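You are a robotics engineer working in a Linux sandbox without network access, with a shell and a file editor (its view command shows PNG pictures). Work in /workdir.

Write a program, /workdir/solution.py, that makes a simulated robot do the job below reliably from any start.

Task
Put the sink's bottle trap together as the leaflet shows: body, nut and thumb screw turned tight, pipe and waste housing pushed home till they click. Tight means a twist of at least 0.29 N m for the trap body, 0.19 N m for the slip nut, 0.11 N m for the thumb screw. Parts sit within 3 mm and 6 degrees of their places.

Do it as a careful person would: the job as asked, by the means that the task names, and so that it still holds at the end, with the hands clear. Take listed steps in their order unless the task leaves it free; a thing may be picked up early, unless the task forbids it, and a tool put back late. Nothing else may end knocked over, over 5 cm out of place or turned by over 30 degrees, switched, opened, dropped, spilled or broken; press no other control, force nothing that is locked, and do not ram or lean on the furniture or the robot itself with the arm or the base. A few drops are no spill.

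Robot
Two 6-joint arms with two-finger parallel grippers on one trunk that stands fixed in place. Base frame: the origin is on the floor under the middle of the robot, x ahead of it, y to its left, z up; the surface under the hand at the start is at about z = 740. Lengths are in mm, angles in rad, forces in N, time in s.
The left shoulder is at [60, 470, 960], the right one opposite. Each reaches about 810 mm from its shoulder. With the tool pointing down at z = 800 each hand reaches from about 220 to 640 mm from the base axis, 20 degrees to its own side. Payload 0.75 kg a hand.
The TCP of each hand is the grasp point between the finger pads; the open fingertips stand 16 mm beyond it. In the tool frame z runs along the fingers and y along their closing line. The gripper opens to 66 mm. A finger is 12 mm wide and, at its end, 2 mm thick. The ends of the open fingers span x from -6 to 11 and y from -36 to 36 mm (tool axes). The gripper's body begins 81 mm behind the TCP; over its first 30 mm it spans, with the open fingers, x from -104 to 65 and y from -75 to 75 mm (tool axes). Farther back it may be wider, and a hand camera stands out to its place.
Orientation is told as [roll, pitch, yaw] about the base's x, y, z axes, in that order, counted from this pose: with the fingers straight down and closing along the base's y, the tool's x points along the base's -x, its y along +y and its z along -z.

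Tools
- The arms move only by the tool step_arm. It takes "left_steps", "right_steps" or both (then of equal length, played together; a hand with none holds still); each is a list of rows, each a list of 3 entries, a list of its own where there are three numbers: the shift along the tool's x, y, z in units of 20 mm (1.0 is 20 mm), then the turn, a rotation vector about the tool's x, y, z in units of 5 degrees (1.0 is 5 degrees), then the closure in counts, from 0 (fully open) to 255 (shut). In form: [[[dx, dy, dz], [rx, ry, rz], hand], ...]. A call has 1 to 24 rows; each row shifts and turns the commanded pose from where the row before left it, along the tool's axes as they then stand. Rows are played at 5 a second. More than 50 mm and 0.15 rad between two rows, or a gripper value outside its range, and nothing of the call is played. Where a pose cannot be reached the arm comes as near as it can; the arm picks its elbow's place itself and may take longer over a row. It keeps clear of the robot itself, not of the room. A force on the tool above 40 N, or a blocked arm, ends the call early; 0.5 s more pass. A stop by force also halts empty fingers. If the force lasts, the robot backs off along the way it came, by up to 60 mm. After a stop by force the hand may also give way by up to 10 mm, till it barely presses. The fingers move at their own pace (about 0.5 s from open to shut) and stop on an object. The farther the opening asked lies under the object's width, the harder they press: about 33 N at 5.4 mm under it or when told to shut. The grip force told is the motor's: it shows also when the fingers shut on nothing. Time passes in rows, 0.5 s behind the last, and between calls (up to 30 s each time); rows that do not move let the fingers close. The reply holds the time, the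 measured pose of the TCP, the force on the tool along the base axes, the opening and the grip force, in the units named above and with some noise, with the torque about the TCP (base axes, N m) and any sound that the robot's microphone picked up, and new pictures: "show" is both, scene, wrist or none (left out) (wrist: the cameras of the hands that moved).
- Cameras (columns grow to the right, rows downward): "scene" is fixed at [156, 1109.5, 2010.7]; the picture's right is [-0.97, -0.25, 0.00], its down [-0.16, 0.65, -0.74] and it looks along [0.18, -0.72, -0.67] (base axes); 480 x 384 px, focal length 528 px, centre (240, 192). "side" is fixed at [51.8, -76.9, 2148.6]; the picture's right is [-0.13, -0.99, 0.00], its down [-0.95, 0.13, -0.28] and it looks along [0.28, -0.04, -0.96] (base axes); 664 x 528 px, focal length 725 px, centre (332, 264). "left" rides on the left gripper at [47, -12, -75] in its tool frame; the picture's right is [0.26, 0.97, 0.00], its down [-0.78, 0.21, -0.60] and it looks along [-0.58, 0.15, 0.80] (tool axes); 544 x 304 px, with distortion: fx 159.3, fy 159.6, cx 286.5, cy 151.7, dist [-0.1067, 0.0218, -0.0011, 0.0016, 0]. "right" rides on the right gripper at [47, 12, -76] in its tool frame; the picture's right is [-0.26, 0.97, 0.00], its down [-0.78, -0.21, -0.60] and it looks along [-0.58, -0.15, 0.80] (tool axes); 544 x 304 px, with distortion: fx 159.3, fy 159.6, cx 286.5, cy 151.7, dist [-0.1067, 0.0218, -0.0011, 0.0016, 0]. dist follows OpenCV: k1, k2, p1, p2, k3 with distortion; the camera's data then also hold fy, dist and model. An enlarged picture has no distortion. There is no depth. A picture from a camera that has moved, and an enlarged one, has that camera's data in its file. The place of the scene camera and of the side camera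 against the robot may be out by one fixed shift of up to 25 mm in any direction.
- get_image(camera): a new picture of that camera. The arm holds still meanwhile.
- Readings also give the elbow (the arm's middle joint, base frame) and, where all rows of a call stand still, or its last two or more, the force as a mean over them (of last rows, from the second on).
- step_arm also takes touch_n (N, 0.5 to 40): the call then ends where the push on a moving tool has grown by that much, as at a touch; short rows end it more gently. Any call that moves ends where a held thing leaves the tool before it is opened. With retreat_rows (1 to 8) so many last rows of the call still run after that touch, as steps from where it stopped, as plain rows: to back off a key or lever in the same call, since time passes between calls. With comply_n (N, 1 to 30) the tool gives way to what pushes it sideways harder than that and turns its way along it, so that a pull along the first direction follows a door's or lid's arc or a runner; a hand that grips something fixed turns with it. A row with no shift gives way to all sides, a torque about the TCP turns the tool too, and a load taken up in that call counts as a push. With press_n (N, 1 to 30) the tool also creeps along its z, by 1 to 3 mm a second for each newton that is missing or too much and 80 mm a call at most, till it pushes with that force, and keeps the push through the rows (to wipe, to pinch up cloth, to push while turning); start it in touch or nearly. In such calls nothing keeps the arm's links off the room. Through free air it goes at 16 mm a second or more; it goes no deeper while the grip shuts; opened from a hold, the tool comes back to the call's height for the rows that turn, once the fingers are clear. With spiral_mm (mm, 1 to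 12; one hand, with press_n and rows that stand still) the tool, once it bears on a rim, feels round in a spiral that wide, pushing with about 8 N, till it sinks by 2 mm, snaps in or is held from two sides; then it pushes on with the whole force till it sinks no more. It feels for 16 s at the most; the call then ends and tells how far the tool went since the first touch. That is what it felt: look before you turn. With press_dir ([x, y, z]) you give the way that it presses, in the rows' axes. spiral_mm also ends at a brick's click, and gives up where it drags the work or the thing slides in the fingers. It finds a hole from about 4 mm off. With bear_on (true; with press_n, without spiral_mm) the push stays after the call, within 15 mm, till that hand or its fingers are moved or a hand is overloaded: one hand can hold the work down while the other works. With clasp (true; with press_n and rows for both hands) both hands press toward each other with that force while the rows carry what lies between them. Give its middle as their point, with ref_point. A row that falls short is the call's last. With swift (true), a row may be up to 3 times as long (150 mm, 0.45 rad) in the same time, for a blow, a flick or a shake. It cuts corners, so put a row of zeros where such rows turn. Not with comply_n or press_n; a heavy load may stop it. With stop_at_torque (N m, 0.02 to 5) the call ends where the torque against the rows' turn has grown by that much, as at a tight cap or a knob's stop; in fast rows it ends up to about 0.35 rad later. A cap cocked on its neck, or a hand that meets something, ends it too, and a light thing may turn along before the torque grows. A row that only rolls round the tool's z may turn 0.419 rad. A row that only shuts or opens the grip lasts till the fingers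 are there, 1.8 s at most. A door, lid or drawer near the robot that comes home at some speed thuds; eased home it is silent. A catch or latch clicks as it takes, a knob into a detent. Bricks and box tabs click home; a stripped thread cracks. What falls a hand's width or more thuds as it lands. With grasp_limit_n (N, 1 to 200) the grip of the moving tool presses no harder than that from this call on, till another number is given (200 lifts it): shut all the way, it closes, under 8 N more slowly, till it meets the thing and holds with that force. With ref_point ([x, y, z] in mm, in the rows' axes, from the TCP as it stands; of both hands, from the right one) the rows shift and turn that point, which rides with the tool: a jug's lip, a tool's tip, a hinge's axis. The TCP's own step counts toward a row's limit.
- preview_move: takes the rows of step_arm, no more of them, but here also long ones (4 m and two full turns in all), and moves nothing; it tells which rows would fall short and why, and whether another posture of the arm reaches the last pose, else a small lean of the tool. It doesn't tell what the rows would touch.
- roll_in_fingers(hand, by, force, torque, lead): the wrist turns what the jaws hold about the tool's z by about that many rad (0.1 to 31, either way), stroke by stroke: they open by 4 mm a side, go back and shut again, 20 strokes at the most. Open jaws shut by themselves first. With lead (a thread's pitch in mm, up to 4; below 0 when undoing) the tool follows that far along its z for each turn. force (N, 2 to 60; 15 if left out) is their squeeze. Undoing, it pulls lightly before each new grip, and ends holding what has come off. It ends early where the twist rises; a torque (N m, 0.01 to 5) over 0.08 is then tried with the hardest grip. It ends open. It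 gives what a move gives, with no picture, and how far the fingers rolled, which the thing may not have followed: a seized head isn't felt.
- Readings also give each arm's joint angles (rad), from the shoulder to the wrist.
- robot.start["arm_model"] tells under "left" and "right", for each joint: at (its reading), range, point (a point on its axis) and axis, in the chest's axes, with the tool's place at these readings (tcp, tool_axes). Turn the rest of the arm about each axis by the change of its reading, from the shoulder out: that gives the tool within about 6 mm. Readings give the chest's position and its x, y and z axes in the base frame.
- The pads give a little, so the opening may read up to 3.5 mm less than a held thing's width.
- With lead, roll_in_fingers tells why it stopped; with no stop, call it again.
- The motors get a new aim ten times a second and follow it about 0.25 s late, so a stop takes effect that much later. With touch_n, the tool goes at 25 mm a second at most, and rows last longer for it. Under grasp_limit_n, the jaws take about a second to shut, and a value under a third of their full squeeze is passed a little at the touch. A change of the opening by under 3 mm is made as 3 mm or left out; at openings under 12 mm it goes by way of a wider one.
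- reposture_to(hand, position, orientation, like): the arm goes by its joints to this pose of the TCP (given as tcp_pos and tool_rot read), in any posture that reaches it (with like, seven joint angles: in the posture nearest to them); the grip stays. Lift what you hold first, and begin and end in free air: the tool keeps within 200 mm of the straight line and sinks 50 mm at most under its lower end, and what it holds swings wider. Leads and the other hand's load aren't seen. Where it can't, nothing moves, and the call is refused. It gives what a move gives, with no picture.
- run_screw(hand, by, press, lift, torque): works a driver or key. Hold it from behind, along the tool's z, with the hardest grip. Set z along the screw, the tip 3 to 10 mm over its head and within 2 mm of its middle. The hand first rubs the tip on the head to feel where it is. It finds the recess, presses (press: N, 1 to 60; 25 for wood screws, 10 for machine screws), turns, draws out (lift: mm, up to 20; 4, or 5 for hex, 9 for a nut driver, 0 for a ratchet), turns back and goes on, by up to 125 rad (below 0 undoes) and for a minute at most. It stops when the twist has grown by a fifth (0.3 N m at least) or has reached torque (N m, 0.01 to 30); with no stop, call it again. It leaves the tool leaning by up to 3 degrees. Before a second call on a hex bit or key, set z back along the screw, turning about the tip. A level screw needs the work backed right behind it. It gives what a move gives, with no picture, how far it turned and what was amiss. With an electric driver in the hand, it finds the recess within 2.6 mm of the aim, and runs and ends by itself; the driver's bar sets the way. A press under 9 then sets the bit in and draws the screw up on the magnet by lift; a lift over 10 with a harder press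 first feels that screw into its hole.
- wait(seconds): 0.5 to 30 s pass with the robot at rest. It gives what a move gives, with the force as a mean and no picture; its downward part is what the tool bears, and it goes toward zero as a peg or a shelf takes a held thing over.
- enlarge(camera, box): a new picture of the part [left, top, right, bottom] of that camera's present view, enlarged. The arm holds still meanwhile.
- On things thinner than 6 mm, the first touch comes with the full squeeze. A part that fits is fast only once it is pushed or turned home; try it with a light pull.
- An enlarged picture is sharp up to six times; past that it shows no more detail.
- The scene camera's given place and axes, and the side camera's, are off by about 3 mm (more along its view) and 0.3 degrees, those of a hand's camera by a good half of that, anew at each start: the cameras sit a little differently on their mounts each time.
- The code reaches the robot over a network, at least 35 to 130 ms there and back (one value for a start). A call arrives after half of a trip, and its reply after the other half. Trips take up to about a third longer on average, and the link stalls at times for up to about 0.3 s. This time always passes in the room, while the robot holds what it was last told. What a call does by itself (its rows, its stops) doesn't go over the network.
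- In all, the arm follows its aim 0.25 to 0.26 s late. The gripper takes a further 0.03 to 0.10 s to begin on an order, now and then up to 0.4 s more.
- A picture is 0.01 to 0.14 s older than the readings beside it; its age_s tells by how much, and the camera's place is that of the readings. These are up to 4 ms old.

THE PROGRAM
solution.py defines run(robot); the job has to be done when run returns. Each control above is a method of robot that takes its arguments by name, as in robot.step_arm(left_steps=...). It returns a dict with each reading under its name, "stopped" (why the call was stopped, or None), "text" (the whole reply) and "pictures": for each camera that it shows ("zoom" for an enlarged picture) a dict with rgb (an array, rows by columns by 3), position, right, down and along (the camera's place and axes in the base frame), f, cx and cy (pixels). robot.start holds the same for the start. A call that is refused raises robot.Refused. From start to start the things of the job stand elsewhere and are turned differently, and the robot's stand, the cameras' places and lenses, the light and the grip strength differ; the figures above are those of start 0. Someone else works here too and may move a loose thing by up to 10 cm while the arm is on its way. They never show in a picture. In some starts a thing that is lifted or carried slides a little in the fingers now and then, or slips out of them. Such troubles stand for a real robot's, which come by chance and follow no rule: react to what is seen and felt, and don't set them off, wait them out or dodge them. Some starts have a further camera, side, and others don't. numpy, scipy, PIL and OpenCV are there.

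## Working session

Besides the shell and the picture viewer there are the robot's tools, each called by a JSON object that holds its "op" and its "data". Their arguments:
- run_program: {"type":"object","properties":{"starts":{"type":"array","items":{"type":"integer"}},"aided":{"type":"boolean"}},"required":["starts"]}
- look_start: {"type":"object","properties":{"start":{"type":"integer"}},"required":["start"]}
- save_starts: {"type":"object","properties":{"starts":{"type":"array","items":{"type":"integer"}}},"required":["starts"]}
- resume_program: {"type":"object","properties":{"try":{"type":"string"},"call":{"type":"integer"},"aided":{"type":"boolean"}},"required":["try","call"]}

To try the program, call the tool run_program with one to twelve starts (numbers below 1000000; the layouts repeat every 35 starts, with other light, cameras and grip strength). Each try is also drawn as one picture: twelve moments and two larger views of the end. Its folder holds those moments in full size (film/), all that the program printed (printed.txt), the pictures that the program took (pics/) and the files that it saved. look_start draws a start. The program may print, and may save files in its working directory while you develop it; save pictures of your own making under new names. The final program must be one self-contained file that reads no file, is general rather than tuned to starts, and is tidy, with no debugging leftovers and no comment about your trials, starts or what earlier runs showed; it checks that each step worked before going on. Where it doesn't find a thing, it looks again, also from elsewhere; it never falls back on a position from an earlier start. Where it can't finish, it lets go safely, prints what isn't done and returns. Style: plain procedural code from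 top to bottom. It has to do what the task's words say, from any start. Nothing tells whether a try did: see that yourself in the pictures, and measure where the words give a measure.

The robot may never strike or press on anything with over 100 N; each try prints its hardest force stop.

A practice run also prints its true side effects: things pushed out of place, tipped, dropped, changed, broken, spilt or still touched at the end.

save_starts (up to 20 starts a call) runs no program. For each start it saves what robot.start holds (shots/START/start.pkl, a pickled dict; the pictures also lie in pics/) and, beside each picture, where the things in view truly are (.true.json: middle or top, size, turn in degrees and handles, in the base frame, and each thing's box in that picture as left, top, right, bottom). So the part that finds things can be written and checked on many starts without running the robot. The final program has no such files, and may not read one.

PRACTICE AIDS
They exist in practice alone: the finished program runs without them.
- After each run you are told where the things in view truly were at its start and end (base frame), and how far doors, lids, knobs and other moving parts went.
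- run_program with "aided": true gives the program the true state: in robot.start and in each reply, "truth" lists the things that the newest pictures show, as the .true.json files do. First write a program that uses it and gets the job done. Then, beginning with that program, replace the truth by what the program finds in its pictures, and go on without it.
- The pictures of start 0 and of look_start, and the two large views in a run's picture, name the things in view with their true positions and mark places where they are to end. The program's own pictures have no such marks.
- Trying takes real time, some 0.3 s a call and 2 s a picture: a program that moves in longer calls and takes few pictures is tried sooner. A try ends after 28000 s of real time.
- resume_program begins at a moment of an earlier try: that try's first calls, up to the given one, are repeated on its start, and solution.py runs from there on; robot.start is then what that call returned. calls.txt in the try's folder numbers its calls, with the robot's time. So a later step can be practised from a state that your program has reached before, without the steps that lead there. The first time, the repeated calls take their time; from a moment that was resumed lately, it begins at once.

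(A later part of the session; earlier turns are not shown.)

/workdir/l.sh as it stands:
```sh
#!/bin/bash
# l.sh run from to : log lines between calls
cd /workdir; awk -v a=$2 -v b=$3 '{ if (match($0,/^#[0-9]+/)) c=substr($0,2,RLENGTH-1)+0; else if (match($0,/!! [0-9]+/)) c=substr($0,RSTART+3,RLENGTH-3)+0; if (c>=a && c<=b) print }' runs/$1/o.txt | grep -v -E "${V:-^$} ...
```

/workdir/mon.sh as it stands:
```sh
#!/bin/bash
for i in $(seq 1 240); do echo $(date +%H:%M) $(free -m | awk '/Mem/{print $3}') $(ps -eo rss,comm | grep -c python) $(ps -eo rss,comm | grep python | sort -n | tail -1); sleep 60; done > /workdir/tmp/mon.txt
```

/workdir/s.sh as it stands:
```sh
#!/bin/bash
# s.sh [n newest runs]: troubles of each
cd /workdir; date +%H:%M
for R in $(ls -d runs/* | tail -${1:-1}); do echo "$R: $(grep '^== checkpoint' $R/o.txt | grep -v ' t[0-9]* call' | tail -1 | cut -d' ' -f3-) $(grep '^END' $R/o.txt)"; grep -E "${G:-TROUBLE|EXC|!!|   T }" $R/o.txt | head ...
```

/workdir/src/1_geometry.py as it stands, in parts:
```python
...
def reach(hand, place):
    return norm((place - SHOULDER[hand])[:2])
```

{"op": "run_program", "data": {"starts": [4,5,7,8,10,12,13,15,16,19], "aided": true}}

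```text
start 4: the program ran to its end; ended at 2513 s after 1963 calls; force stops 0; side effects: none; picture: runs/076_start4/film.png
truly, at the start (base frame, mm): trap bowl middle [388.0, -85.0, 773.0], turned 127.0 degrees; bowl seal middle [383.0, 30.0, 763.0], turned -91.0 degrees; pipe washer middle [384.0, 120.0, 765.0], turned -91.0 degrees; waste gasket middle [381.0, -230.0, 764.0], turned -91.0 degrees; waste strainer middle [391.0, -487.0, 755.0], turned 168.0 degrees; trap body middle [522.0, -4.0, 777.0], turned -162.0 degrees; slip nut middle [421.0, 197.0, 761.0], turned 7.0 degrees; inlet pipe middle [527.0, -155.0, 770.0], turned 135.0 degrees; waste housing middle [545.0, -349.0, 771.0], turned -13.0 degrees; thumb screw middle [460.0, -445.0, 764.0], turned 166.0 degrees; trap board middle [442.0, -101.0, 754.0], turned -91.0 degrees; trap leaflet middle [766.0, 60.0, 873.0], turned -89.0 degrees
truly, at the end (base frame, mm): trap bowl middle [304.0, -91.0, 773.0], turned -83.0 degrees; bowl seal middle [305.0, -91.0, 783.0], turned 49.0 degrees; pipe washer middle [304.0, -91.0, 864.0], turned -48.0 degrees; waste gasket middle [304.0, -90.0, 934.0], turned 28.0 degrees; waste strainer middle [305.0, -91.0, 932.0], turned -25.0 degrees; trap body middle [298.0, -101.0, 824.0], turned -120.0 degrees; slip nut middle [304.0, -91.0, 861.0], turned -163.0 degrees; inlet pipe middle [304.0, -91.0, 868.0], turned -25.0 degrees; waste housing middle [304.0, -91.0, 916.0], turned 34.0 degrees; thumb screw middle [304.0, -91.0, 933.0], turned 0.0 degrees
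At the washer: the washer is not where it was.
At the pipe: the bowl is not where it was.
At the pipe: the bowl is not where it was.
At the screw: the screw is not where it was.

start 5: the program ran to its end; ended at 2530 s after 2126 calls; force stops 0; side effects: none; picture: runs/076_start5/film.png
truly, at the start (base frame, mm): trap bowl middle [432.0, -97.0, 773.0], turned 31.0 degrees; bowl seal middle [390.0, 67.0, 763.0], turned -89.0 degrees; pipe washer middle [388.0, 157.0, 765.0], turned -89.0 degrees; waste gasket middle [394.0, -193.0, 764.0], turned -89.0 degrees; waste strainer middle [498.0, -315.0, 758.0], turned 6.0 degrees; trap body middle [544.0, 114.0, 777.0], turned -104.0 degrees; slip nut middle [428.0, 293.0, 761.0], turned 155.0 degrees; inlet pipe middle [607.0, -169.0, 768.0], turned 100.0 degrees; waste housing middle [345.0, -380.0, 771.0], turned -132.0 degrees; thumb screw middle [318.0, -284.0, 764.0], turned 37.0 degrees; trap board middle [452.0, -62.0, 754.0], turned -89.0 degrees
truly, at the end (base frame, mm): trap bowl middle [308.0, -102.0, 773.0], turned -119.0 degrees; bowl seal middle [309.0, -102.0, 783.0], turned 162.0 degrees; pipe washer middle [308.0, -102.0, 864.0], turned -175.0 degrees; waste gasket middle [310.0, -102.0, 935.0], turned 56.0 degrees; waste strainer middle [308.0, -102.0, 933.0], turned 37.0 degrees; trap body middle [308.0, -114.0, 824.0], turned -92.0 degrees; slip nut middle [308.0, -102.0, 861.0], turned -97.0 degrees; inlet pipe middle [308.0, -102.0, 868.0], turned -44.0 degrees; waste housing middle [308.0, -102.0, 916.0], turned -98.0 degrees; thumb screw middle [451.0, -263.0, 761.0], turned 125.0 degrees
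At the pipe: the bowl is not where it was.
At the pipe: the bowl is not where it was.
At the screw: the screw is not where it was.
At the screw: the block is not where it was.
At the screw: the screw is not where it was.
At the screw: the block is not where it was.
At the screw: the block is not where it was.
At the screw: the block is not where it was.
At the screw: the block is not where it was.
Gave up, as the block is not where it was. Not fitted: screw

start 7: the program ran to its end; ended at 1757 s after 1408 calls; force stops 3, the hardest at 54 N; side effects: none; picture: runs/076_start7/film.png
truly, at the start (base frame, mm): trap bowl middle [405.0, -5.0, 773.0], turned 68.0 degrees; bowl seal middle [395.0, 115.0, 763.0], turned -91.0 degrees; pipe washer middle [396.0, 205.0, 765.0], turned -91.0 degrees; waste gasket middle [390.0, -145.0, 764.0], turned -91.0 degrees; waste strainer middle [388.0, -425.0, 746.0], turned -2.0 degrees; trap body middle [568.0, 114.0, 777.0], turned -161.0 degrees; slip nut middle [550.0, 334.0, 761.0], turned 143.0 degrees; inlet pipe middle [572.0, -74.0, 770.0], turned 126.0 degrees; waste housing middle [537.0, -267.0, 771.0], turned -96.0 degrees; thumb screw middle [515.0, -341.0, 764.0], turned -128.0 degrees; trap board middle [452.0, -16.0, 754.0], turned -91.0 degrees
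truly, at the end (base frame, mm): trap bowl middle [321.0, -148.0, 804.0], turned 19.0 degrees; bowl seal middle [325.0, -158.0, 804.0], turned -161.0 degrees; pipe washer middle [352.0, -237.0, 803.0], turned -157.0 degrees; waste gasket middle [321.0, -58.0, 754.0], turned -66.0 degrees; waste strainer middle [388.0, -425.0, 746.0], turned -2.0 degrees; trap body middle [338.0, -196.0, 792.0], turned -70.0 degrees; slip nut middle [352.0, -237.0, 804.0], turned 19.0 degrees; inlet pipe middle [572.0, -74.0, 770.0], turned 126.0 degrees; waste housing middle [537.0, -266.0, 771.0], turned -96.0 degrees; thumb screw middle [528.0, -351.0, 764.0], turned -128.0 degrees
At the nut: the nut does not go in.
At the nut: the nut is not where it was.
At the nut: the right arm was stopped on its way.
At the nut: the right arm was stopped on its way.
At the nut: the nut is not where it was.
At the nut: the right arm was stopped on its way.
At the nut: the nut is not where it was.
Gave up, as the nut is not where it was. Not fitted: nut, pipe, housing, gasket, strainer, screw

start 8: the program ran to its end; ended at 1920 s after 1347 calls; force stops 1, the hardest at 59 N; side effects: none; picture: runs/076_start8/film.png
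truly, at the start (base frame, mm): trap bowl middle [434.0, -14.0, 773.0], turned -167.0 degrees; bowl seal middle [385.0, 164.0, 763.0], turned -90.0 degrees; pipe washer middle [385.0, 254.0, 765.0], turned -90.0 degrees; waste gasket middle [384.0, -96.0, 764.0], turned -90.0 degrees; waste strainer middle [518.0, -277.0, 758.0], turned 25.0 degrees; trap body middle [558.0, 146.0, 777.0], turned 110.0 degrees; slip nut middle [392.0, 343.0, 761.0], turned -164.0 degrees; inlet pipe middle [581.0, -93.0, 770.0], turned 97.0 degrees; waste housing middle [334.0, -281.0, 771.0], turned 172.0 degrees; thumb screw middle [331.0, -204.0, 764.0], turned -61.0 degrees; trap board middle [444.0, 34.0, 754.0], turned -90.0 degrees
truly, at the end (base frame, mm): trap bowl middle [345.0, -45.0, 773.0], turned -35.0 degrees; bowl seal middle [357.0, -27.0, 779.0], turned 115.0 degrees; pipe washer middle [375.0, 263.0, 765.0], turned -90.0 degrees; waste gasket middle [415.0, -166.0, 754.0], turned -59.0 degrees; waste strainer middle [511.0, -266.0, 758.0], turned 25.0 degrees; trap body middle [312.0, -212.0, 786.0], turned 159.0 degrees; slip nut middle [381.0, 352.0, 761.0], turned -164.0 degrees; inlet pipe middle [573.0, -82.0, 770.0], turned 97.0 degrees; waste housing middle [327.0, -287.0, 771.0], turned -177.0 degrees; thumb screw middle [333.0, -199.0, 761.0], turned -79.0 degrees
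At the body: the body does not go in.
At the body: the bowl is not where it was.
At the body: the bowl is not where it was.
At the body: the body is not where it was.
At the body: the right arm was stopped on its way.
At the body: cannot find the body.
At the body: cannot find the body.
Gave up, as cannot find the body. Not fitted: body, washer, nut, pipe, housing, gasket, strainer, screw

start 10: the program ran to its end; ended at 1724 s after 1130 calls; force stops 1, the hardest at 40 N; side effects: none; picture: runs/076_start10/film.png
truly, at the start (base frame, mm): trap bowl middle [440.0, 90.0, 773.0], turned 165.0 degrees; bowl seal middle [438.0, 210.0, 763.0], turned -90.0 degrees; pipe washer middle [438.0, 300.0, 765.0], turned -90.0 degrees; waste gasket middle [438.0, -50.0, 764.0], turned -90.0 degrees; waste strainer middle [347.0, -169.0, 758.0], turned 175.0 degrees; trap body middle [625.0, 280.0, 777.0], turned -136.0 degrees; slip nut middle [512.0, 313.0, 761.0], turned 95.0 degrees; inlet pipe middle [659.0, 133.0, 768.0], turned 92.0 degrees; waste housing middle [601.0, -185.0, 771.0], turned 6.0 degrees; thumb screw middle [410.0, -194.0, 764.0], turned -145.0 degrees; trap board middle [498.0, 80.0, 754.0], turned -90.0 degrees
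truly, at the end (base frame, mm): trap bowl middle [379.0, -173.0, 773.0], turned 100.0 degrees; bowl seal middle [380.0, -174.0, 783.0], turned 166.0 degrees; pipe washer middle [435.0, 303.0, 765.0], turned -90.0 degrees; waste gasket middle [435.0, -47.0, 764.0], turned -90.0 degrees; waste strainer middle [555.0, -262.0, 758.0], turned 176.0 degrees; trap body middle [384.0, -184.0, 824.0], turned -65.0 degrees; slip nut middle [509.0, 316.0, 761.0], turned 95.0 degrees; inlet pipe middle [656.0, 137.0, 768.0], turned 93.0 degrees; waste housing middle [599.0, -181.0, 771.0], turned 6.0 degrees; thumb screw middle [491.0, -138.0, 764.0], turned 36.0 degrees
At the body: the body is not where it was.
At the body: the body is tight before it is home.
At the body: the bowl is not where it was.
At the body: cannot find the bowl.
At the body: cannot find the bowl.
At the body: cannot find the bowl.
At the body: the right arm was stopped on its way.
Gave up, as the right arm was stopped on its way. Not fitted: body, washer, nut, pipe, housing, gasket, strainer, screw

start 12: the program ran to its end; ended at 2286 s after 1864 calls; force stops 0; side effects: none; picture: runs/076_start12/film.png
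truly, at the start (base frame, mm): trap bowl middle [436.0, -169.0, 773.0], turned -139.0 degrees; bowl seal middle [436.0, -31.0, 763.0], turned -89.0 degrees; pipe washer middle [433.0, 59.0, 765.0], turned -89.0 degrees; waste gasket middle [442.0, -291.0, 764.0], turned -89.0 degrees; waste strainer middle [407.0, -398.0, 758.0], turned -33.0 degrees; trap body middle [637.0, -23.0, 777.0], turned 57.0 degrees; slip nut middle [482.0, 206.0, 761.0], turned 128.0 degrees; inlet pipe middle [601.0, -192.0, 770.0], turned 154.0 degrees; waste housing middle [556.0, -420.0, 771.0], turned -162.0 degrees; thumb screw middle [536.0, -506.0, 764.0], turned -162.0 degrees; trap board middle [499.0, -160.0, 754.0], turned -89.0 degrees
truly, at the end (base frame, mm): trap bowl middle [367.0, -170.0, 773.0], turned -27.0 degrees; bowl seal middle [368.0, -170.0, 783.0], turned 63.0 degrees; pipe washer middle [367.0, -170.0, 864.0], turned -120.0 degrees; waste gasket middle [367.0, -170.0, 934.0], turned 36.0 degrees; waste strainer middle [366.0, -170.0, 932.0], turned 12.0 degrees; trap body middle [371.0, -181.0, 824.0], turned -70.0 degrees; slip nut middle [367.0, -170.0, 861.0], turned -2.0 degrees; inlet pipe middle [367.0, -170.0, 868.0], turned -24.0 degrees; waste housing middle [367.0, -170.0, 916.0], turned -132.0 degrees; thumb screw middle [485.0, -368.0, 761.0], turned 110.0 degrees
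At the pipe: the bowl is not where it was.
At the pipe: a part cannot be looked at closely.
At the screw: the block is not where it was.
At the screw: the block is not where it was.
At the screw: the block is not where it was.
At the screw: the block is not where it was.
At the screw: the screw cannot be brought to its place.
At the screw: the block is not where it was.
At the screw: the screw cannot be brought to its place.
Gave up, as the screw cannot be brought to its place. Not fitted: screw

start 13: the program ran to its end; ended at 1374 s after 1094 calls; force stops 0; side effects: none; picture: runs/076_start13/film.png
truly, at the start (base frame, mm): trap bowl middle [407.0, -100.0, 773.0], turned 28.0 degrees; bowl seal middle [382.0, 45.0, 763.0], turned -90.0 degrees; pipe washer middle [382.0, 135.0, 765.0], turned -90.0 degrees; waste gasket middle [383.0, -215.0, 764.0], turned -90.0 degrees; waste strainer middle [564.0, -320.0, 758.0], turned -15.0 degrees; trap body middle [585.0, -4.0, 777.0], turned -50.0 degrees; slip nut middle [447.0, 261.0, 761.0], turned 117.0 degrees; inlet pipe middle [601.0, -225.0, 770.0], turned -2.0 degrees; waste housing middle [291.0, -317.0, 771.0], turned 153.0 degrees; thumb screw middle [543.0, -393.0, 764.0], turned 44.0 degrees; trap board middle [443.0, -85.0, 754.0], turned -90.0 degrees
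truly, at the end (base frame, mm): trap bowl middle [310.0, -99.0, 773.0], turned 110.0 degrees; bowl seal middle [310.0, -99.0, 783.0], turned 119.0 degrees; pipe washer middle [309.0, -98.0, 864.0], turned -120.0 degrees; waste gasket middle [383.0, -213.0, 764.0], turned -90.0 degrees; waste strainer middle [564.0, -318.0, 758.0], turned -15.0 degrees; trap body middle [311.0, -110.0, 824.0], turned -84.0 degrees; slip nut middle [310.0, -99.0, 860.0], turned -169.0 degrees; inlet pipe middle [488.0, -262.0, 769.0], turned 107.0 degrees; waste housing middle [291.0, -315.0, 771.0], turned 153.0 degrees; thumb screw middle [536.0, -385.0, 764.0], turned 44.0 degrees
At the pipe: the bowl is not where it was.
At the pipe: the bowl is not where it was.
At the pipe: the pipe is not where it was.
At the pipe: the pipe is not where it was.
At the pipe: the pipe is not where it was.
At the pipe: the bowl is not where it was.
At the pipe: the pipe is not where it was.
Gave up, as the pipe is not where it was. Not fitted: pipe, housing, gasket, strainer, screw

start 15: the program ran to its end; ended at 1634 s after 1298 calls; force stops 0; side effects: none; picture: runs/076_start15/film.png
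truly, at the start (base frame, mm): trap bowl middle [507.0, 5.0, 773.0], turned 63.0 degrees; bowl seal middle [438.0, 118.0, 763.0], turned -88.0 degrees; pipe washer middle [435.0, 208.0, 765.0], turned -88.0 degrees; waste gasket middle [448.0, -142.0, 764.0], turned -88.0 degrees; waste strainer middle [585.0, -324.0, 758.0], turned -8.0 degrees; trap body middle [633.0, 128.0, 777.0], turned 169.0 degrees; slip nut middle [452.0, 306.0, 761.0], turned 79.0 degrees; inlet pipe middle [644.0, -23.0, 770.0], turned 51.0 degrees; waste housing middle [357.0, -272.0, 771.0], turned 97.0 degrees; thumb screw middle [655.0, -243.0, 764.0], turned 128.0 degrees; trap board middle [503.0, -10.0, 754.0], turned -88.0 degrees
truly, at the end (base frame, mm): trap bowl middle [372.0, -150.0, 773.0], turned -3.0 degrees; bowl seal middle [372.0, -150.0, 783.0], turned -167.0 degrees; pipe washer middle [372.0, -151.0, 864.0], turned -70.0 degrees; waste gasket middle [485.0, -232.0, 754.0], turned 1.0 degrees; waste strainer middle [567.0, -326.0, 758.0], turned -8.0 degrees; trap body middle [379.0, -160.0, 824.0], turned -52.0 degrees; slip nut middle [372.0, -150.0, 861.0], turned 52.0 degrees; inlet pipe middle [632.0, -24.0, 770.0], turned 49.0 degrees; waste housing middle [340.0, -270.0, 771.0], turned 96.0 degrees; thumb screw middle [629.0, -251.0, 764.0], turned 127.0 degrees
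At the bowl: the gasket is not where it was.
At the seal: the seal does not lie in its place.
At the pipe: the pipe cannot be taken.
At the pipe: the pipe cannot be taken.
At the pipe: the pipe cannot be taken.
At the pipe: the pipe cannot be taken.
At the pipe: the pipe cannot be taken.
At the pipe: the pipe cannot be taken.
At the pipe: the pipe cannot be taken.
Gave up, as the pipe cannot be taken. Not fitted: pipe, housing, gasket, strainer, screw

start 16: the program ran to its end; ended at 1134 s after 803 calls; force stops 0; side effects: none; picture: runs/076_start16/film.png
truly, at the start (base frame, mm): trap bowl middle [449.0, 37.0, 773.0], turned 116.0 degrees; bowl seal middle [404.0, 146.0, 763.0], turned -89.0 degrees; pipe washer middle [403.0, 236.0, 765.0], turned -89.0 degrees; waste gasket middle [410.0, -114.0, 764.0], turned -89.0 degrees; waste strainer middle [540.0, -288.0, 758.0], turned -101.0 degrees; trap body middle [541.0, 12.0, 777.0], turned 110.0 degrees; slip nut middle [468.0, 326.0, 761.0], turned 43.0 degrees; inlet pipe middle [628.0, 118.0, 768.0], turned -96.0 degrees; waste housing middle [629.0, -208.0, 771.0], turned -54.0 degrees; thumb screw middle [453.0, -354.0, 764.0], turned 99.0 degrees; trap board middle [467.0, 17.0, 754.0], turned -89.0 degrees
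truly, at the end (base frame, mm): trap bowl middle [362.0, -235.0, 781.0], turned -117.0 degrees; bowl seal middle [353.0, -230.0, 780.0], turned -120.0 degrees; pipe washer middle [403.0, 236.0, 765.0], turned -89.0 degrees; waste gasket middle [410.0, -114.0, 764.0], turned -89.0 degrees; waste strainer middle [540.0, -288.0, 758.0], turned -101.0 degrees; trap body middle [312.0, -221.0, 777.0], turned -118.0 degrees; slip nut middle [468.0, 326.0, 761.0], turned 43.0 degrees; inlet pipe middle [628.0, 118.0, 768.0], turned -96.0 degrees; waste housing middle [629.0, -208.0, 771.0], turned -54.0 degrees; thumb screw middle [448.0, -354.0, 764.0], turned 99.0 degrees
At the body: the body is tight before it is home.
At the body: the bowl is not where it was.
At the body: the right arm was stopped on its way.
At the body: the body is not where it was.
At the body: the body cannot be taken.
At the body: the body cannot be taken.
At the body: the body cannot be taken.
Gave up, as the body cannot be taken. Not fitted: body, washer, nut, pipe, housing, gasket, strainer, screw

start 19: the program ran to its end; ended at 1985 s after 1445 calls; force stops 6, the hardest at 51 N; side effects: tp pipe on the floor; picture: runs/076_start19/film.png
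truly, at the start (base frame, mm): trap bowl middle [497.0, 88.0, 773.0], turned -102.0 degrees; bowl seal middle [390.0, 181.0, 763.0], turned -91.0 degrees; pipe washer middle [392.0, 271.0, 765.0], turned -91.0 degrees; waste gasket middle [384.0, -79.0, 764.0], turned -91.0 degrees; waste strainer middle [351.0, -209.0, 758.0], turned -81.0 degrees; trap body middle [567.0, 189.0, 777.0], turned -8.0 degrees; slip nut middle [307.0, 287.0, 761.0], turned -80.0 degrees; inlet pipe middle [591.0, -15.0, 770.0], turned -11.0 degrees; waste housing middle [557.0, -241.0, 771.0], turned -94.0 degrees; thumb screw middle [489.0, -262.0, 764.0], turned 159.0 degrees; trap board middle [447.0, 50.0, 754.0], turned -91.0 degrees
truly, at the end (base frame, mm): trap bowl middle [306.0, -206.0, 773.0], turned 86.0 degrees; bowl seal middle [307.0, -206.0, 783.0], turned 86.0 degrees; pipe washer middle [307.0, -206.0, 864.0], turned -68.0 degrees; waste gasket middle [382.0, -76.0, 764.0], turned -91.0 degrees; waste strainer middle [450.0, -174.0, 758.0], turned -82.0 degrees; trap body middle [308.0, -217.0, 824.0], turned -80.0 degrees; slip nut middle [306.0, -206.0, 861.0], turned -158.0 degrees; waste housing middle [555.0, -237.0, 771.0], turned -94.0 degrees; thumb screw middle [484.0, -269.0, 764.0], turned 159.0 degrees
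At the pipe: the pipe is not where it was.
At the pipe: the right arm was stopped on its way.
At the pipe: the right arm was stopped on its way.
At the pipe: the right arm was stopped on its way.
At the pipe: the right arm was stopped on its way.
At the pipe: the right arm was stopped on its way.
At the pipe: the right arm was stopped on its way.
Gave up, as the right arm was stopped on its way. Not fitted: pipe, housing, gasket, strainer, screw
```

```bash
cd /workdir && pkill -f mon.sh; awk 'NR%12==2' tmp/mon.txt | tr '\n' ';'; G='TROUBLE|EXC' N=7 W=130 ./s.sh 10
```

```text
22:23
runs/076_start10: seal call 471 t 611.8 END done 2 t 1723.5 cpu 269
#631 TROUBLE the body is not where it was screw_on>stroke>roll>play><genexpr>>order
#753 TROUBLE the body is tight before it is home screw_on
#789 TROUBLE the bowl is not where it was screw_on>bring_over>peek_at>check
#897 TROUBLE cannot find the bowl recover>find_again>search
#996 TROUBLE cannot find the bowl recover>search
#1077 TROUBLE cannot find the bowl recover>search
runs/076_start12: strainer call 1535 t 1953.0 END done 9 t 2286.0 cpu 167
#1087 TROUBLE the bowl is not where it was push_home>put_on>bring_over>peek_at>check
#1091 TROUBLE a part cannot be looked at closely recover>find_again>face
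#1570 TROUBLE the block is not where it was screw_on>fetch>bring_over>peek_at>check
#1579 TROUBLE the block is not where it was screw_on>fetch>bring_over>peek_at>check
#1648 TROUBLE the block is not where it was screw_on>fetch>bring_over>peek_at>check
#1657 TROUBLE the block is not where it was screw_on>fetch>bring_over>peek_at>check
#1721 TROUBLE the screw cannot be brought to its place screw_on>fetch>bring_over
runs/076_start13: nut call 882 t 1150.8 END done 5 t 1373.8 cpu 121
#929 TROUBLE the bowl is not where it was push_home>put_on>bring_over>peek_at>check
#939 TROUBLE the bowl is not where it was push_home>put_on>bring_over>peek_at>check
#972 TROUBLE the pipe is not where it was push_home>put_on>fetch>pick>take>grasp>check
#982 TROUBLE the pipe is not where it was push_home>put_on>fetch>pick>take>grasp>check
#992 TROUBLE the pipe is not where it was push_home>put_on>fetch>pick>take>grasp>check
#1041 TROUBLE the bowl is not where it was push_home>put_on>bring_over>peek_at>check
runs/076_start15: nut call 1279 t 1621.9 END done 5 t 1633.8 cpu 129
#180 TROUBLE the gasket is not where it was place_bowl>clear_site>move_part>pick>take>grasp>check
#685 TROUBLE the seal does not lie in its place lay_in
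#1279 TROUBLE the pipe cannot be taken push_home>put_on>fetch>prepare
#1282 TROUBLE the pipe cannot be taken push_home>put_on>fetch>prepare
#1285 TROUBLE the pipe cannot be taken push_home>put_on>fetch>prepare
#1288 TROUBLE the pipe cannot be taken push_home>put_on>fetch>prepare
#1291 TROUBLE the pipe cannot be taken push_home>put_on>fetch>prepare
runs/076_start16: seal call 379 t 536.8 END done 2 t 1133.7 cpu 134
#663 TROUBLE the body is tight before it is home screw_on
#698 TROUBLE the bowl is not where it was screw_on>bring_over>peek_at>check
#751 TROUBLE the right arm was stopped on its way recover>find_again>search>pick_out>identify>face>travel>follow
#781 TROUBLE the body is not where it was screw_on>fetch>pick>take>grasp>check
#796 TROUBLE the body cannot be taken screw_on
#799 TROUBLE the body cannot be taken screw_on
runs/076_start19: nut call 1078 t 1398.5 END done 5 t 1984.8 cpu 223
#1196 TROUBLE the pipe is not where it was push_home>seat_of
#1234 TROUBLE the right arm was stopped on its way recover>find_again>search>pick_out>identify>face>travel>follow
#1262 TROUBLE the right arm was stopped on its way recover>search>pick_out>identify>face>travel>follow
#1312 TROUBLE the right arm was stopped on its way recover>search>pick_out>identify>face>travel>follow
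#1362 TROUBLE the right arm was stopped on its way recover>search>pick_out>identify>face>travel>follow
#1414 TROUBLE the right arm was stopped on its way recover>search>pick_out>identify>face>travel>follow
runs/076_start4: screw call 1962 t 2509.6 END done 10 t 2513.1 cpu 174
#657 TROUBLE the washer is not where it was lay_in>put_on>fetch>pick>back_off>take_weight>wind>play><genexpr>>order
#1086 TROUBLE the bowl is not where it was push_home>put_on>bring_over>peek_at>check
#1096 TROUBLE the bowl is not where it was push_home>put_on>bring_over>peek_at>check
#1664 TROUBLE the screw is not where it was screw_on>fetch>bring_over>peek_at>travel>follow>play><genexpr>>order
runs/076_start5: strainer call 1587 t 1952.7 END done 9 t 2529.8 cpu 192
#1117 TROUBLE the bowl is not where it was push_home>put_on>bring_over>peek_at>check
#1127 TROUBLE the bowl is not where it was push_home>put_on>bring_over>peek_at>check
#1592 TROUBLE the screw is not where it was screw_on>fetch>fetch>prepare>move_part>pick>take>grasp>check
#1705 TROUBLE the block is not where it was screw_on>fetch>bring_over>peek_at>check
#1736 TROUBLE the screw is not where it was screw_on>fetch>fetch>pick>take>grasp>check
#1846 TROUBLE the block is not where it was screw_on>fetch>bring_over>peek_at>check
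#1971 TROUBLE the block is not where it was screw_on>fetch>bring_over>peek_at>check
runs/076_start7: washer call 841 t 1103.1 END done 4 t 1756.8 cpu 153
#1099 TROUBLE the nut does not go in screw_on>insert
#1302 TROUBLE the nut is not where it was screw_on>regrip>check
#1373 TROUBLE the right arm was stopped on its way recover>find_again>search>pick_out>identify>face>travel>follow
#1377 TROUBLE the right arm was stopped on its way screw_on>fetch>prepare>move_part>pick>take>grasp>come_over>travel>follow
#1392 TROUBLE the nut is not where it was screw_on>fetch>prepare>move_part>pick>take>grasp>check
#1398 TROUBLE the right arm was stopped on its way recover>find_again>face>travel>follow
runs/076_start8: seal call 542 t 694.4 END done 2 t 1920.1 cpu 382
#866 TROUBLE the body does not go in screw_on>insert
#938 TROUBLE the bowl is not where it was screw_on>steady>check
#1047 TROUBLE the bowl is not where it was screw_on>steady>check
#1082 TROUBLE the body is not where it was screw_on>take>grasp>check
#1178 TROUBLE the right arm was stopped on its way recover>find_again>search>pick_out>identify>face>travel>follow
#1263 TROUBLE cannot find the body recover>searchawk: fatal: cannot open file `tmp/mon.txt' for reading: No such file or directory
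```

```bash
cd /workdir; cat > q.sh <<'E'
#!/bin/bash
# q.sh run from to : terse log
cd /workdir; V="${V:-back_off|^   width|^==}" W=400 ./l.sh $1 $2 $3 | sed -E 's/ s[0-9.]+ h[0-9.]+ x[0-9]+( s[0-9.]+ h[0-9.]+ x[0-9]+)/\1/; s/ s0\./ s/; s/ h0\./ h/; s/ h1.00//; s/ x[0-9]( |$)/ /; s/ at \[/[/; s/ F \[.*, ([-0-9.]+)\] reach.*/ F\1/; s/ tilt /t/; s/ ok//; s/ yaw [-0-9.]+//g; s/\.0([],])/\1/g' | cut -c1-${W:-130}
E
chmod +x q.sh; echo 8; ./q.sh 076_start8 490 700; echo 10;  ./q.sh 076_start10 575 755
```

```text
8
#491 r s71 h91 bowl[306.9 -77.9 752.1]t0.1
#491 r new s66 h46 x10 seal[301.6 -75.2 778.8]t13.7
#493 r s77 h99 bowl[307. -77.7 752.2]t0.2
#493 r new s58 h62 seal[301.5 -75.2 784.9]t16.8
#493 SEAT seal seat [3.6 -5. 32.8]t16.8 bowl [307.1 -77.7 752.1]
#497 r s61 h90 bowl[307.1 -77.8 752.2]t0.0
#511 r steer 14 HIT rad -0.0 tan -0.1 z 5.5 F9.2
#528 press None 3:-3.2/-8.3 2:-3.9/-10.2 4:-4.5/-13.2 7:-3.7/-13.2 11:-3.4/-13.1 13:-3.4/-13.2 16:-3.2/-13.1 18:-2.8/-12.8 24:-2.4
#539 r s79 h66 bowl[308.3 -75.7 752.]t0.1
#539 r s66 h72 seal[307.7 -76.7 781.5]t0.1
#541 r s80 h93 bowl[308.1 -75.9 752.4]t0.2
#541 r s61 h70 seal[307.9 -76.5 780.5]t1.9
#541 SEAT seal seat [0.4 0.4 28.1]t1.9 bowl [308.1 -75.9 752.4]
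#542 PICK body left w 32.2 wall 0t11 slant -0.00 cost 1.15
#547 l new s82 h96 x10 body[515.7 134.2 781.4]t91.0
#568 l steer 21 rad 0.9 tan -0.3 z -0.0 F2.9
#569 l s82 h84 body[515.6 134.3 781.3]t90.9
#576 l steer 7 rad -0.6 tan -0.4 z -0.9 F2.9
#588 l s80 h57 body[514.1 132.3 846.]t91.2 in hand [47.2 37.3 5.4] axis [0.2 -57.3 0.1]
#588 PUT body[285. 43. 780.] lean 91.0
#592 l s81 h57 body[284.6 43.8 822.1]t91.5 in hand [47.3 37.4 5.3] axis [0. -57.3 0.2]
#603 l steer 10 HIT rad 0.3 tan -0.4 z 0.8 F5.8
#614 l s78 body[285.4 43.8 780.8]t90.9
#614 PICK body right w 46.2 wall 0t31 slant 0.00 cost 1.03
#620 r s78 h95 body[285.1 44. 780.6]t90.9
#627 r steer 7 rad -1.6 tan 0.8 z 0.5 F2.7
#628 r s78 h93 body[285.2 44. 780.7]t90.9
#636 r steer 8 rad -1.0 tan -0.8 z -1.3 F1.9
#649 r s72 h71 body[281.7 43.6 841.3]t91.3 in hand [-63.2 -0.9 45.6] axis [49.6 0.6 -28.6]
#649 PUT body[505. -192. 752.] lean 0.0
#654 r s75 h65 body[501.3 -190.9 795.8]t0.4 in hand [-62. -0.6 44.7] axis [49.6 0.5 -28.7]
#666 r steer 11 rad 0.8 tan 0.5 z 0.3 F2.4
#679 r s78 h96 body[493.9 -184.7 752.5]t0.3
#679 PICK body right w 46.2 wall 0t0 slant 0.00 cost 0.14
#683 r s79 h93 body[493.4 -184.9 752.2]t0.1
#691 r steer 8 rad -0.2 tan 0.8 z -0.6 F2.7
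#692 r s79 h94 body[493.2 -184.9 752.3]t0.1
10
#576 r s78 h87 body[355. -169.9 833.1]t0.2 in hand [-0.1 0.2 77.7] axis [0.5 -0.1 -57.3]
#576 r s74 h50 bowl[357.4 -170.7 751.9]t1.0
#584 r steer 8 HIT rad 1.4 tan 0.2 z 10.3 F8.9
#600 l s65 h83 bowl[358.5 -169.5 807.4]t1.0 in hand [-3.9 -0.8 116.8] axis [1.1 1. -57.3]
#606 l s51 h89 bowl[358.9 -169. 808.3]t1.2 in hand [-3.9 -0.9 116.7] axis [1. 1.1 -57.3]
#615 STEADY h 13.5 lift 50 w 50.4
#619 r s80 body[358. -169.2 848.2]t0.6
 !! 631 stopped in row 4 (right hand): the held thing left the tool
#631 TROUBLE the body is not where it was screw_on>stroke>roll>play><genexpr>>order
 T body [351, -174, 885]t2 z [844, 926] bowl [361, -168, 827] tilt 2 z [805, 850]
#645 r s82 h94 body[355. -169.9 846.3]t2.2
#649 r s81 h96 body[355. -169.5 845.8]t2.1
#656 r steer 7 rad -0.0 tan -0.1 z -0.5 F3.2
#657 r s80 h96 body[355. -169.3 845.8]t2.0
#664 r steer 7 rad -0.4 tan 0.2 z -0.8 F2.1
#670 r s80 h97 body[354.2 -169.1 844.9]t2.2
#676 r steer 4 HIT rad 0.4 tan 2.2 z 0.6 F8.0
#684 r s80 h80 body[357. -167. 837.1]t0.9
#699 stroke False drag 0.089375 -2.87:-0.04 -1.20:0.15 0.48:0.09 2.15:0.15 2.64:0.15 w 44.8
#703 r s80 h81 body[354.4 -170. 836.8]t0.5
#708 r steer 5 rad -0.5 tan 0.1 z -0.6 F3.4
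 !! 713 stopped in row 17 (right hand): the torque grew by the amount asked
#719 stroke True drag 0.08453125 -2.85:0.01 -1.20:0.16 -0.15:-0.17 -0.13:0.16 -0.11:0.36 -0.08:0.34 -0.05:0.23 -0.02:0.42 0.01:0.5
#723 r s71 h96 body[349.7 -171.5 835.5]t1.1
#737 r steer 8 HIT rad 1.0 tan 0.6 z 11.3 F5.4
#751 r FAIL s48 h07 bowl[341.8 -176.5 752.]t0.0
#751 r s72 h90 x10 body[353.3 -179.2 785.6]t0.3
#753 r FAIL s82 h20 x20 bowl[341.8 -176.5 752.]t0.0
#753 r new s78 h92 body[353.4 -179.4 785.9]t0.2
#753 SEAT body seat [11.3 4.1 33.9]t0.2 bowl [341.8 -176.5 752.]
#753 TROUBLE the body is tight before it is home screw_on
 T body [364, -187, 824]t0 z [785, 863] bowl [359, -177, 773] tilt 0 z [752, 795]
```

```bash
cd /workdir && wc -l src/*.py
```

```text
   198 src/1_geometry.py
   227 src/2_parts.py
   198 src/3a_vision.py
   145 src/3b_finding.py
   218 src/4_motion.py
   213 src/5_looking.py
   400 src/6_handling.py
   351 src/7_steps.py
   237 src/8_run.py
  2187 total
```

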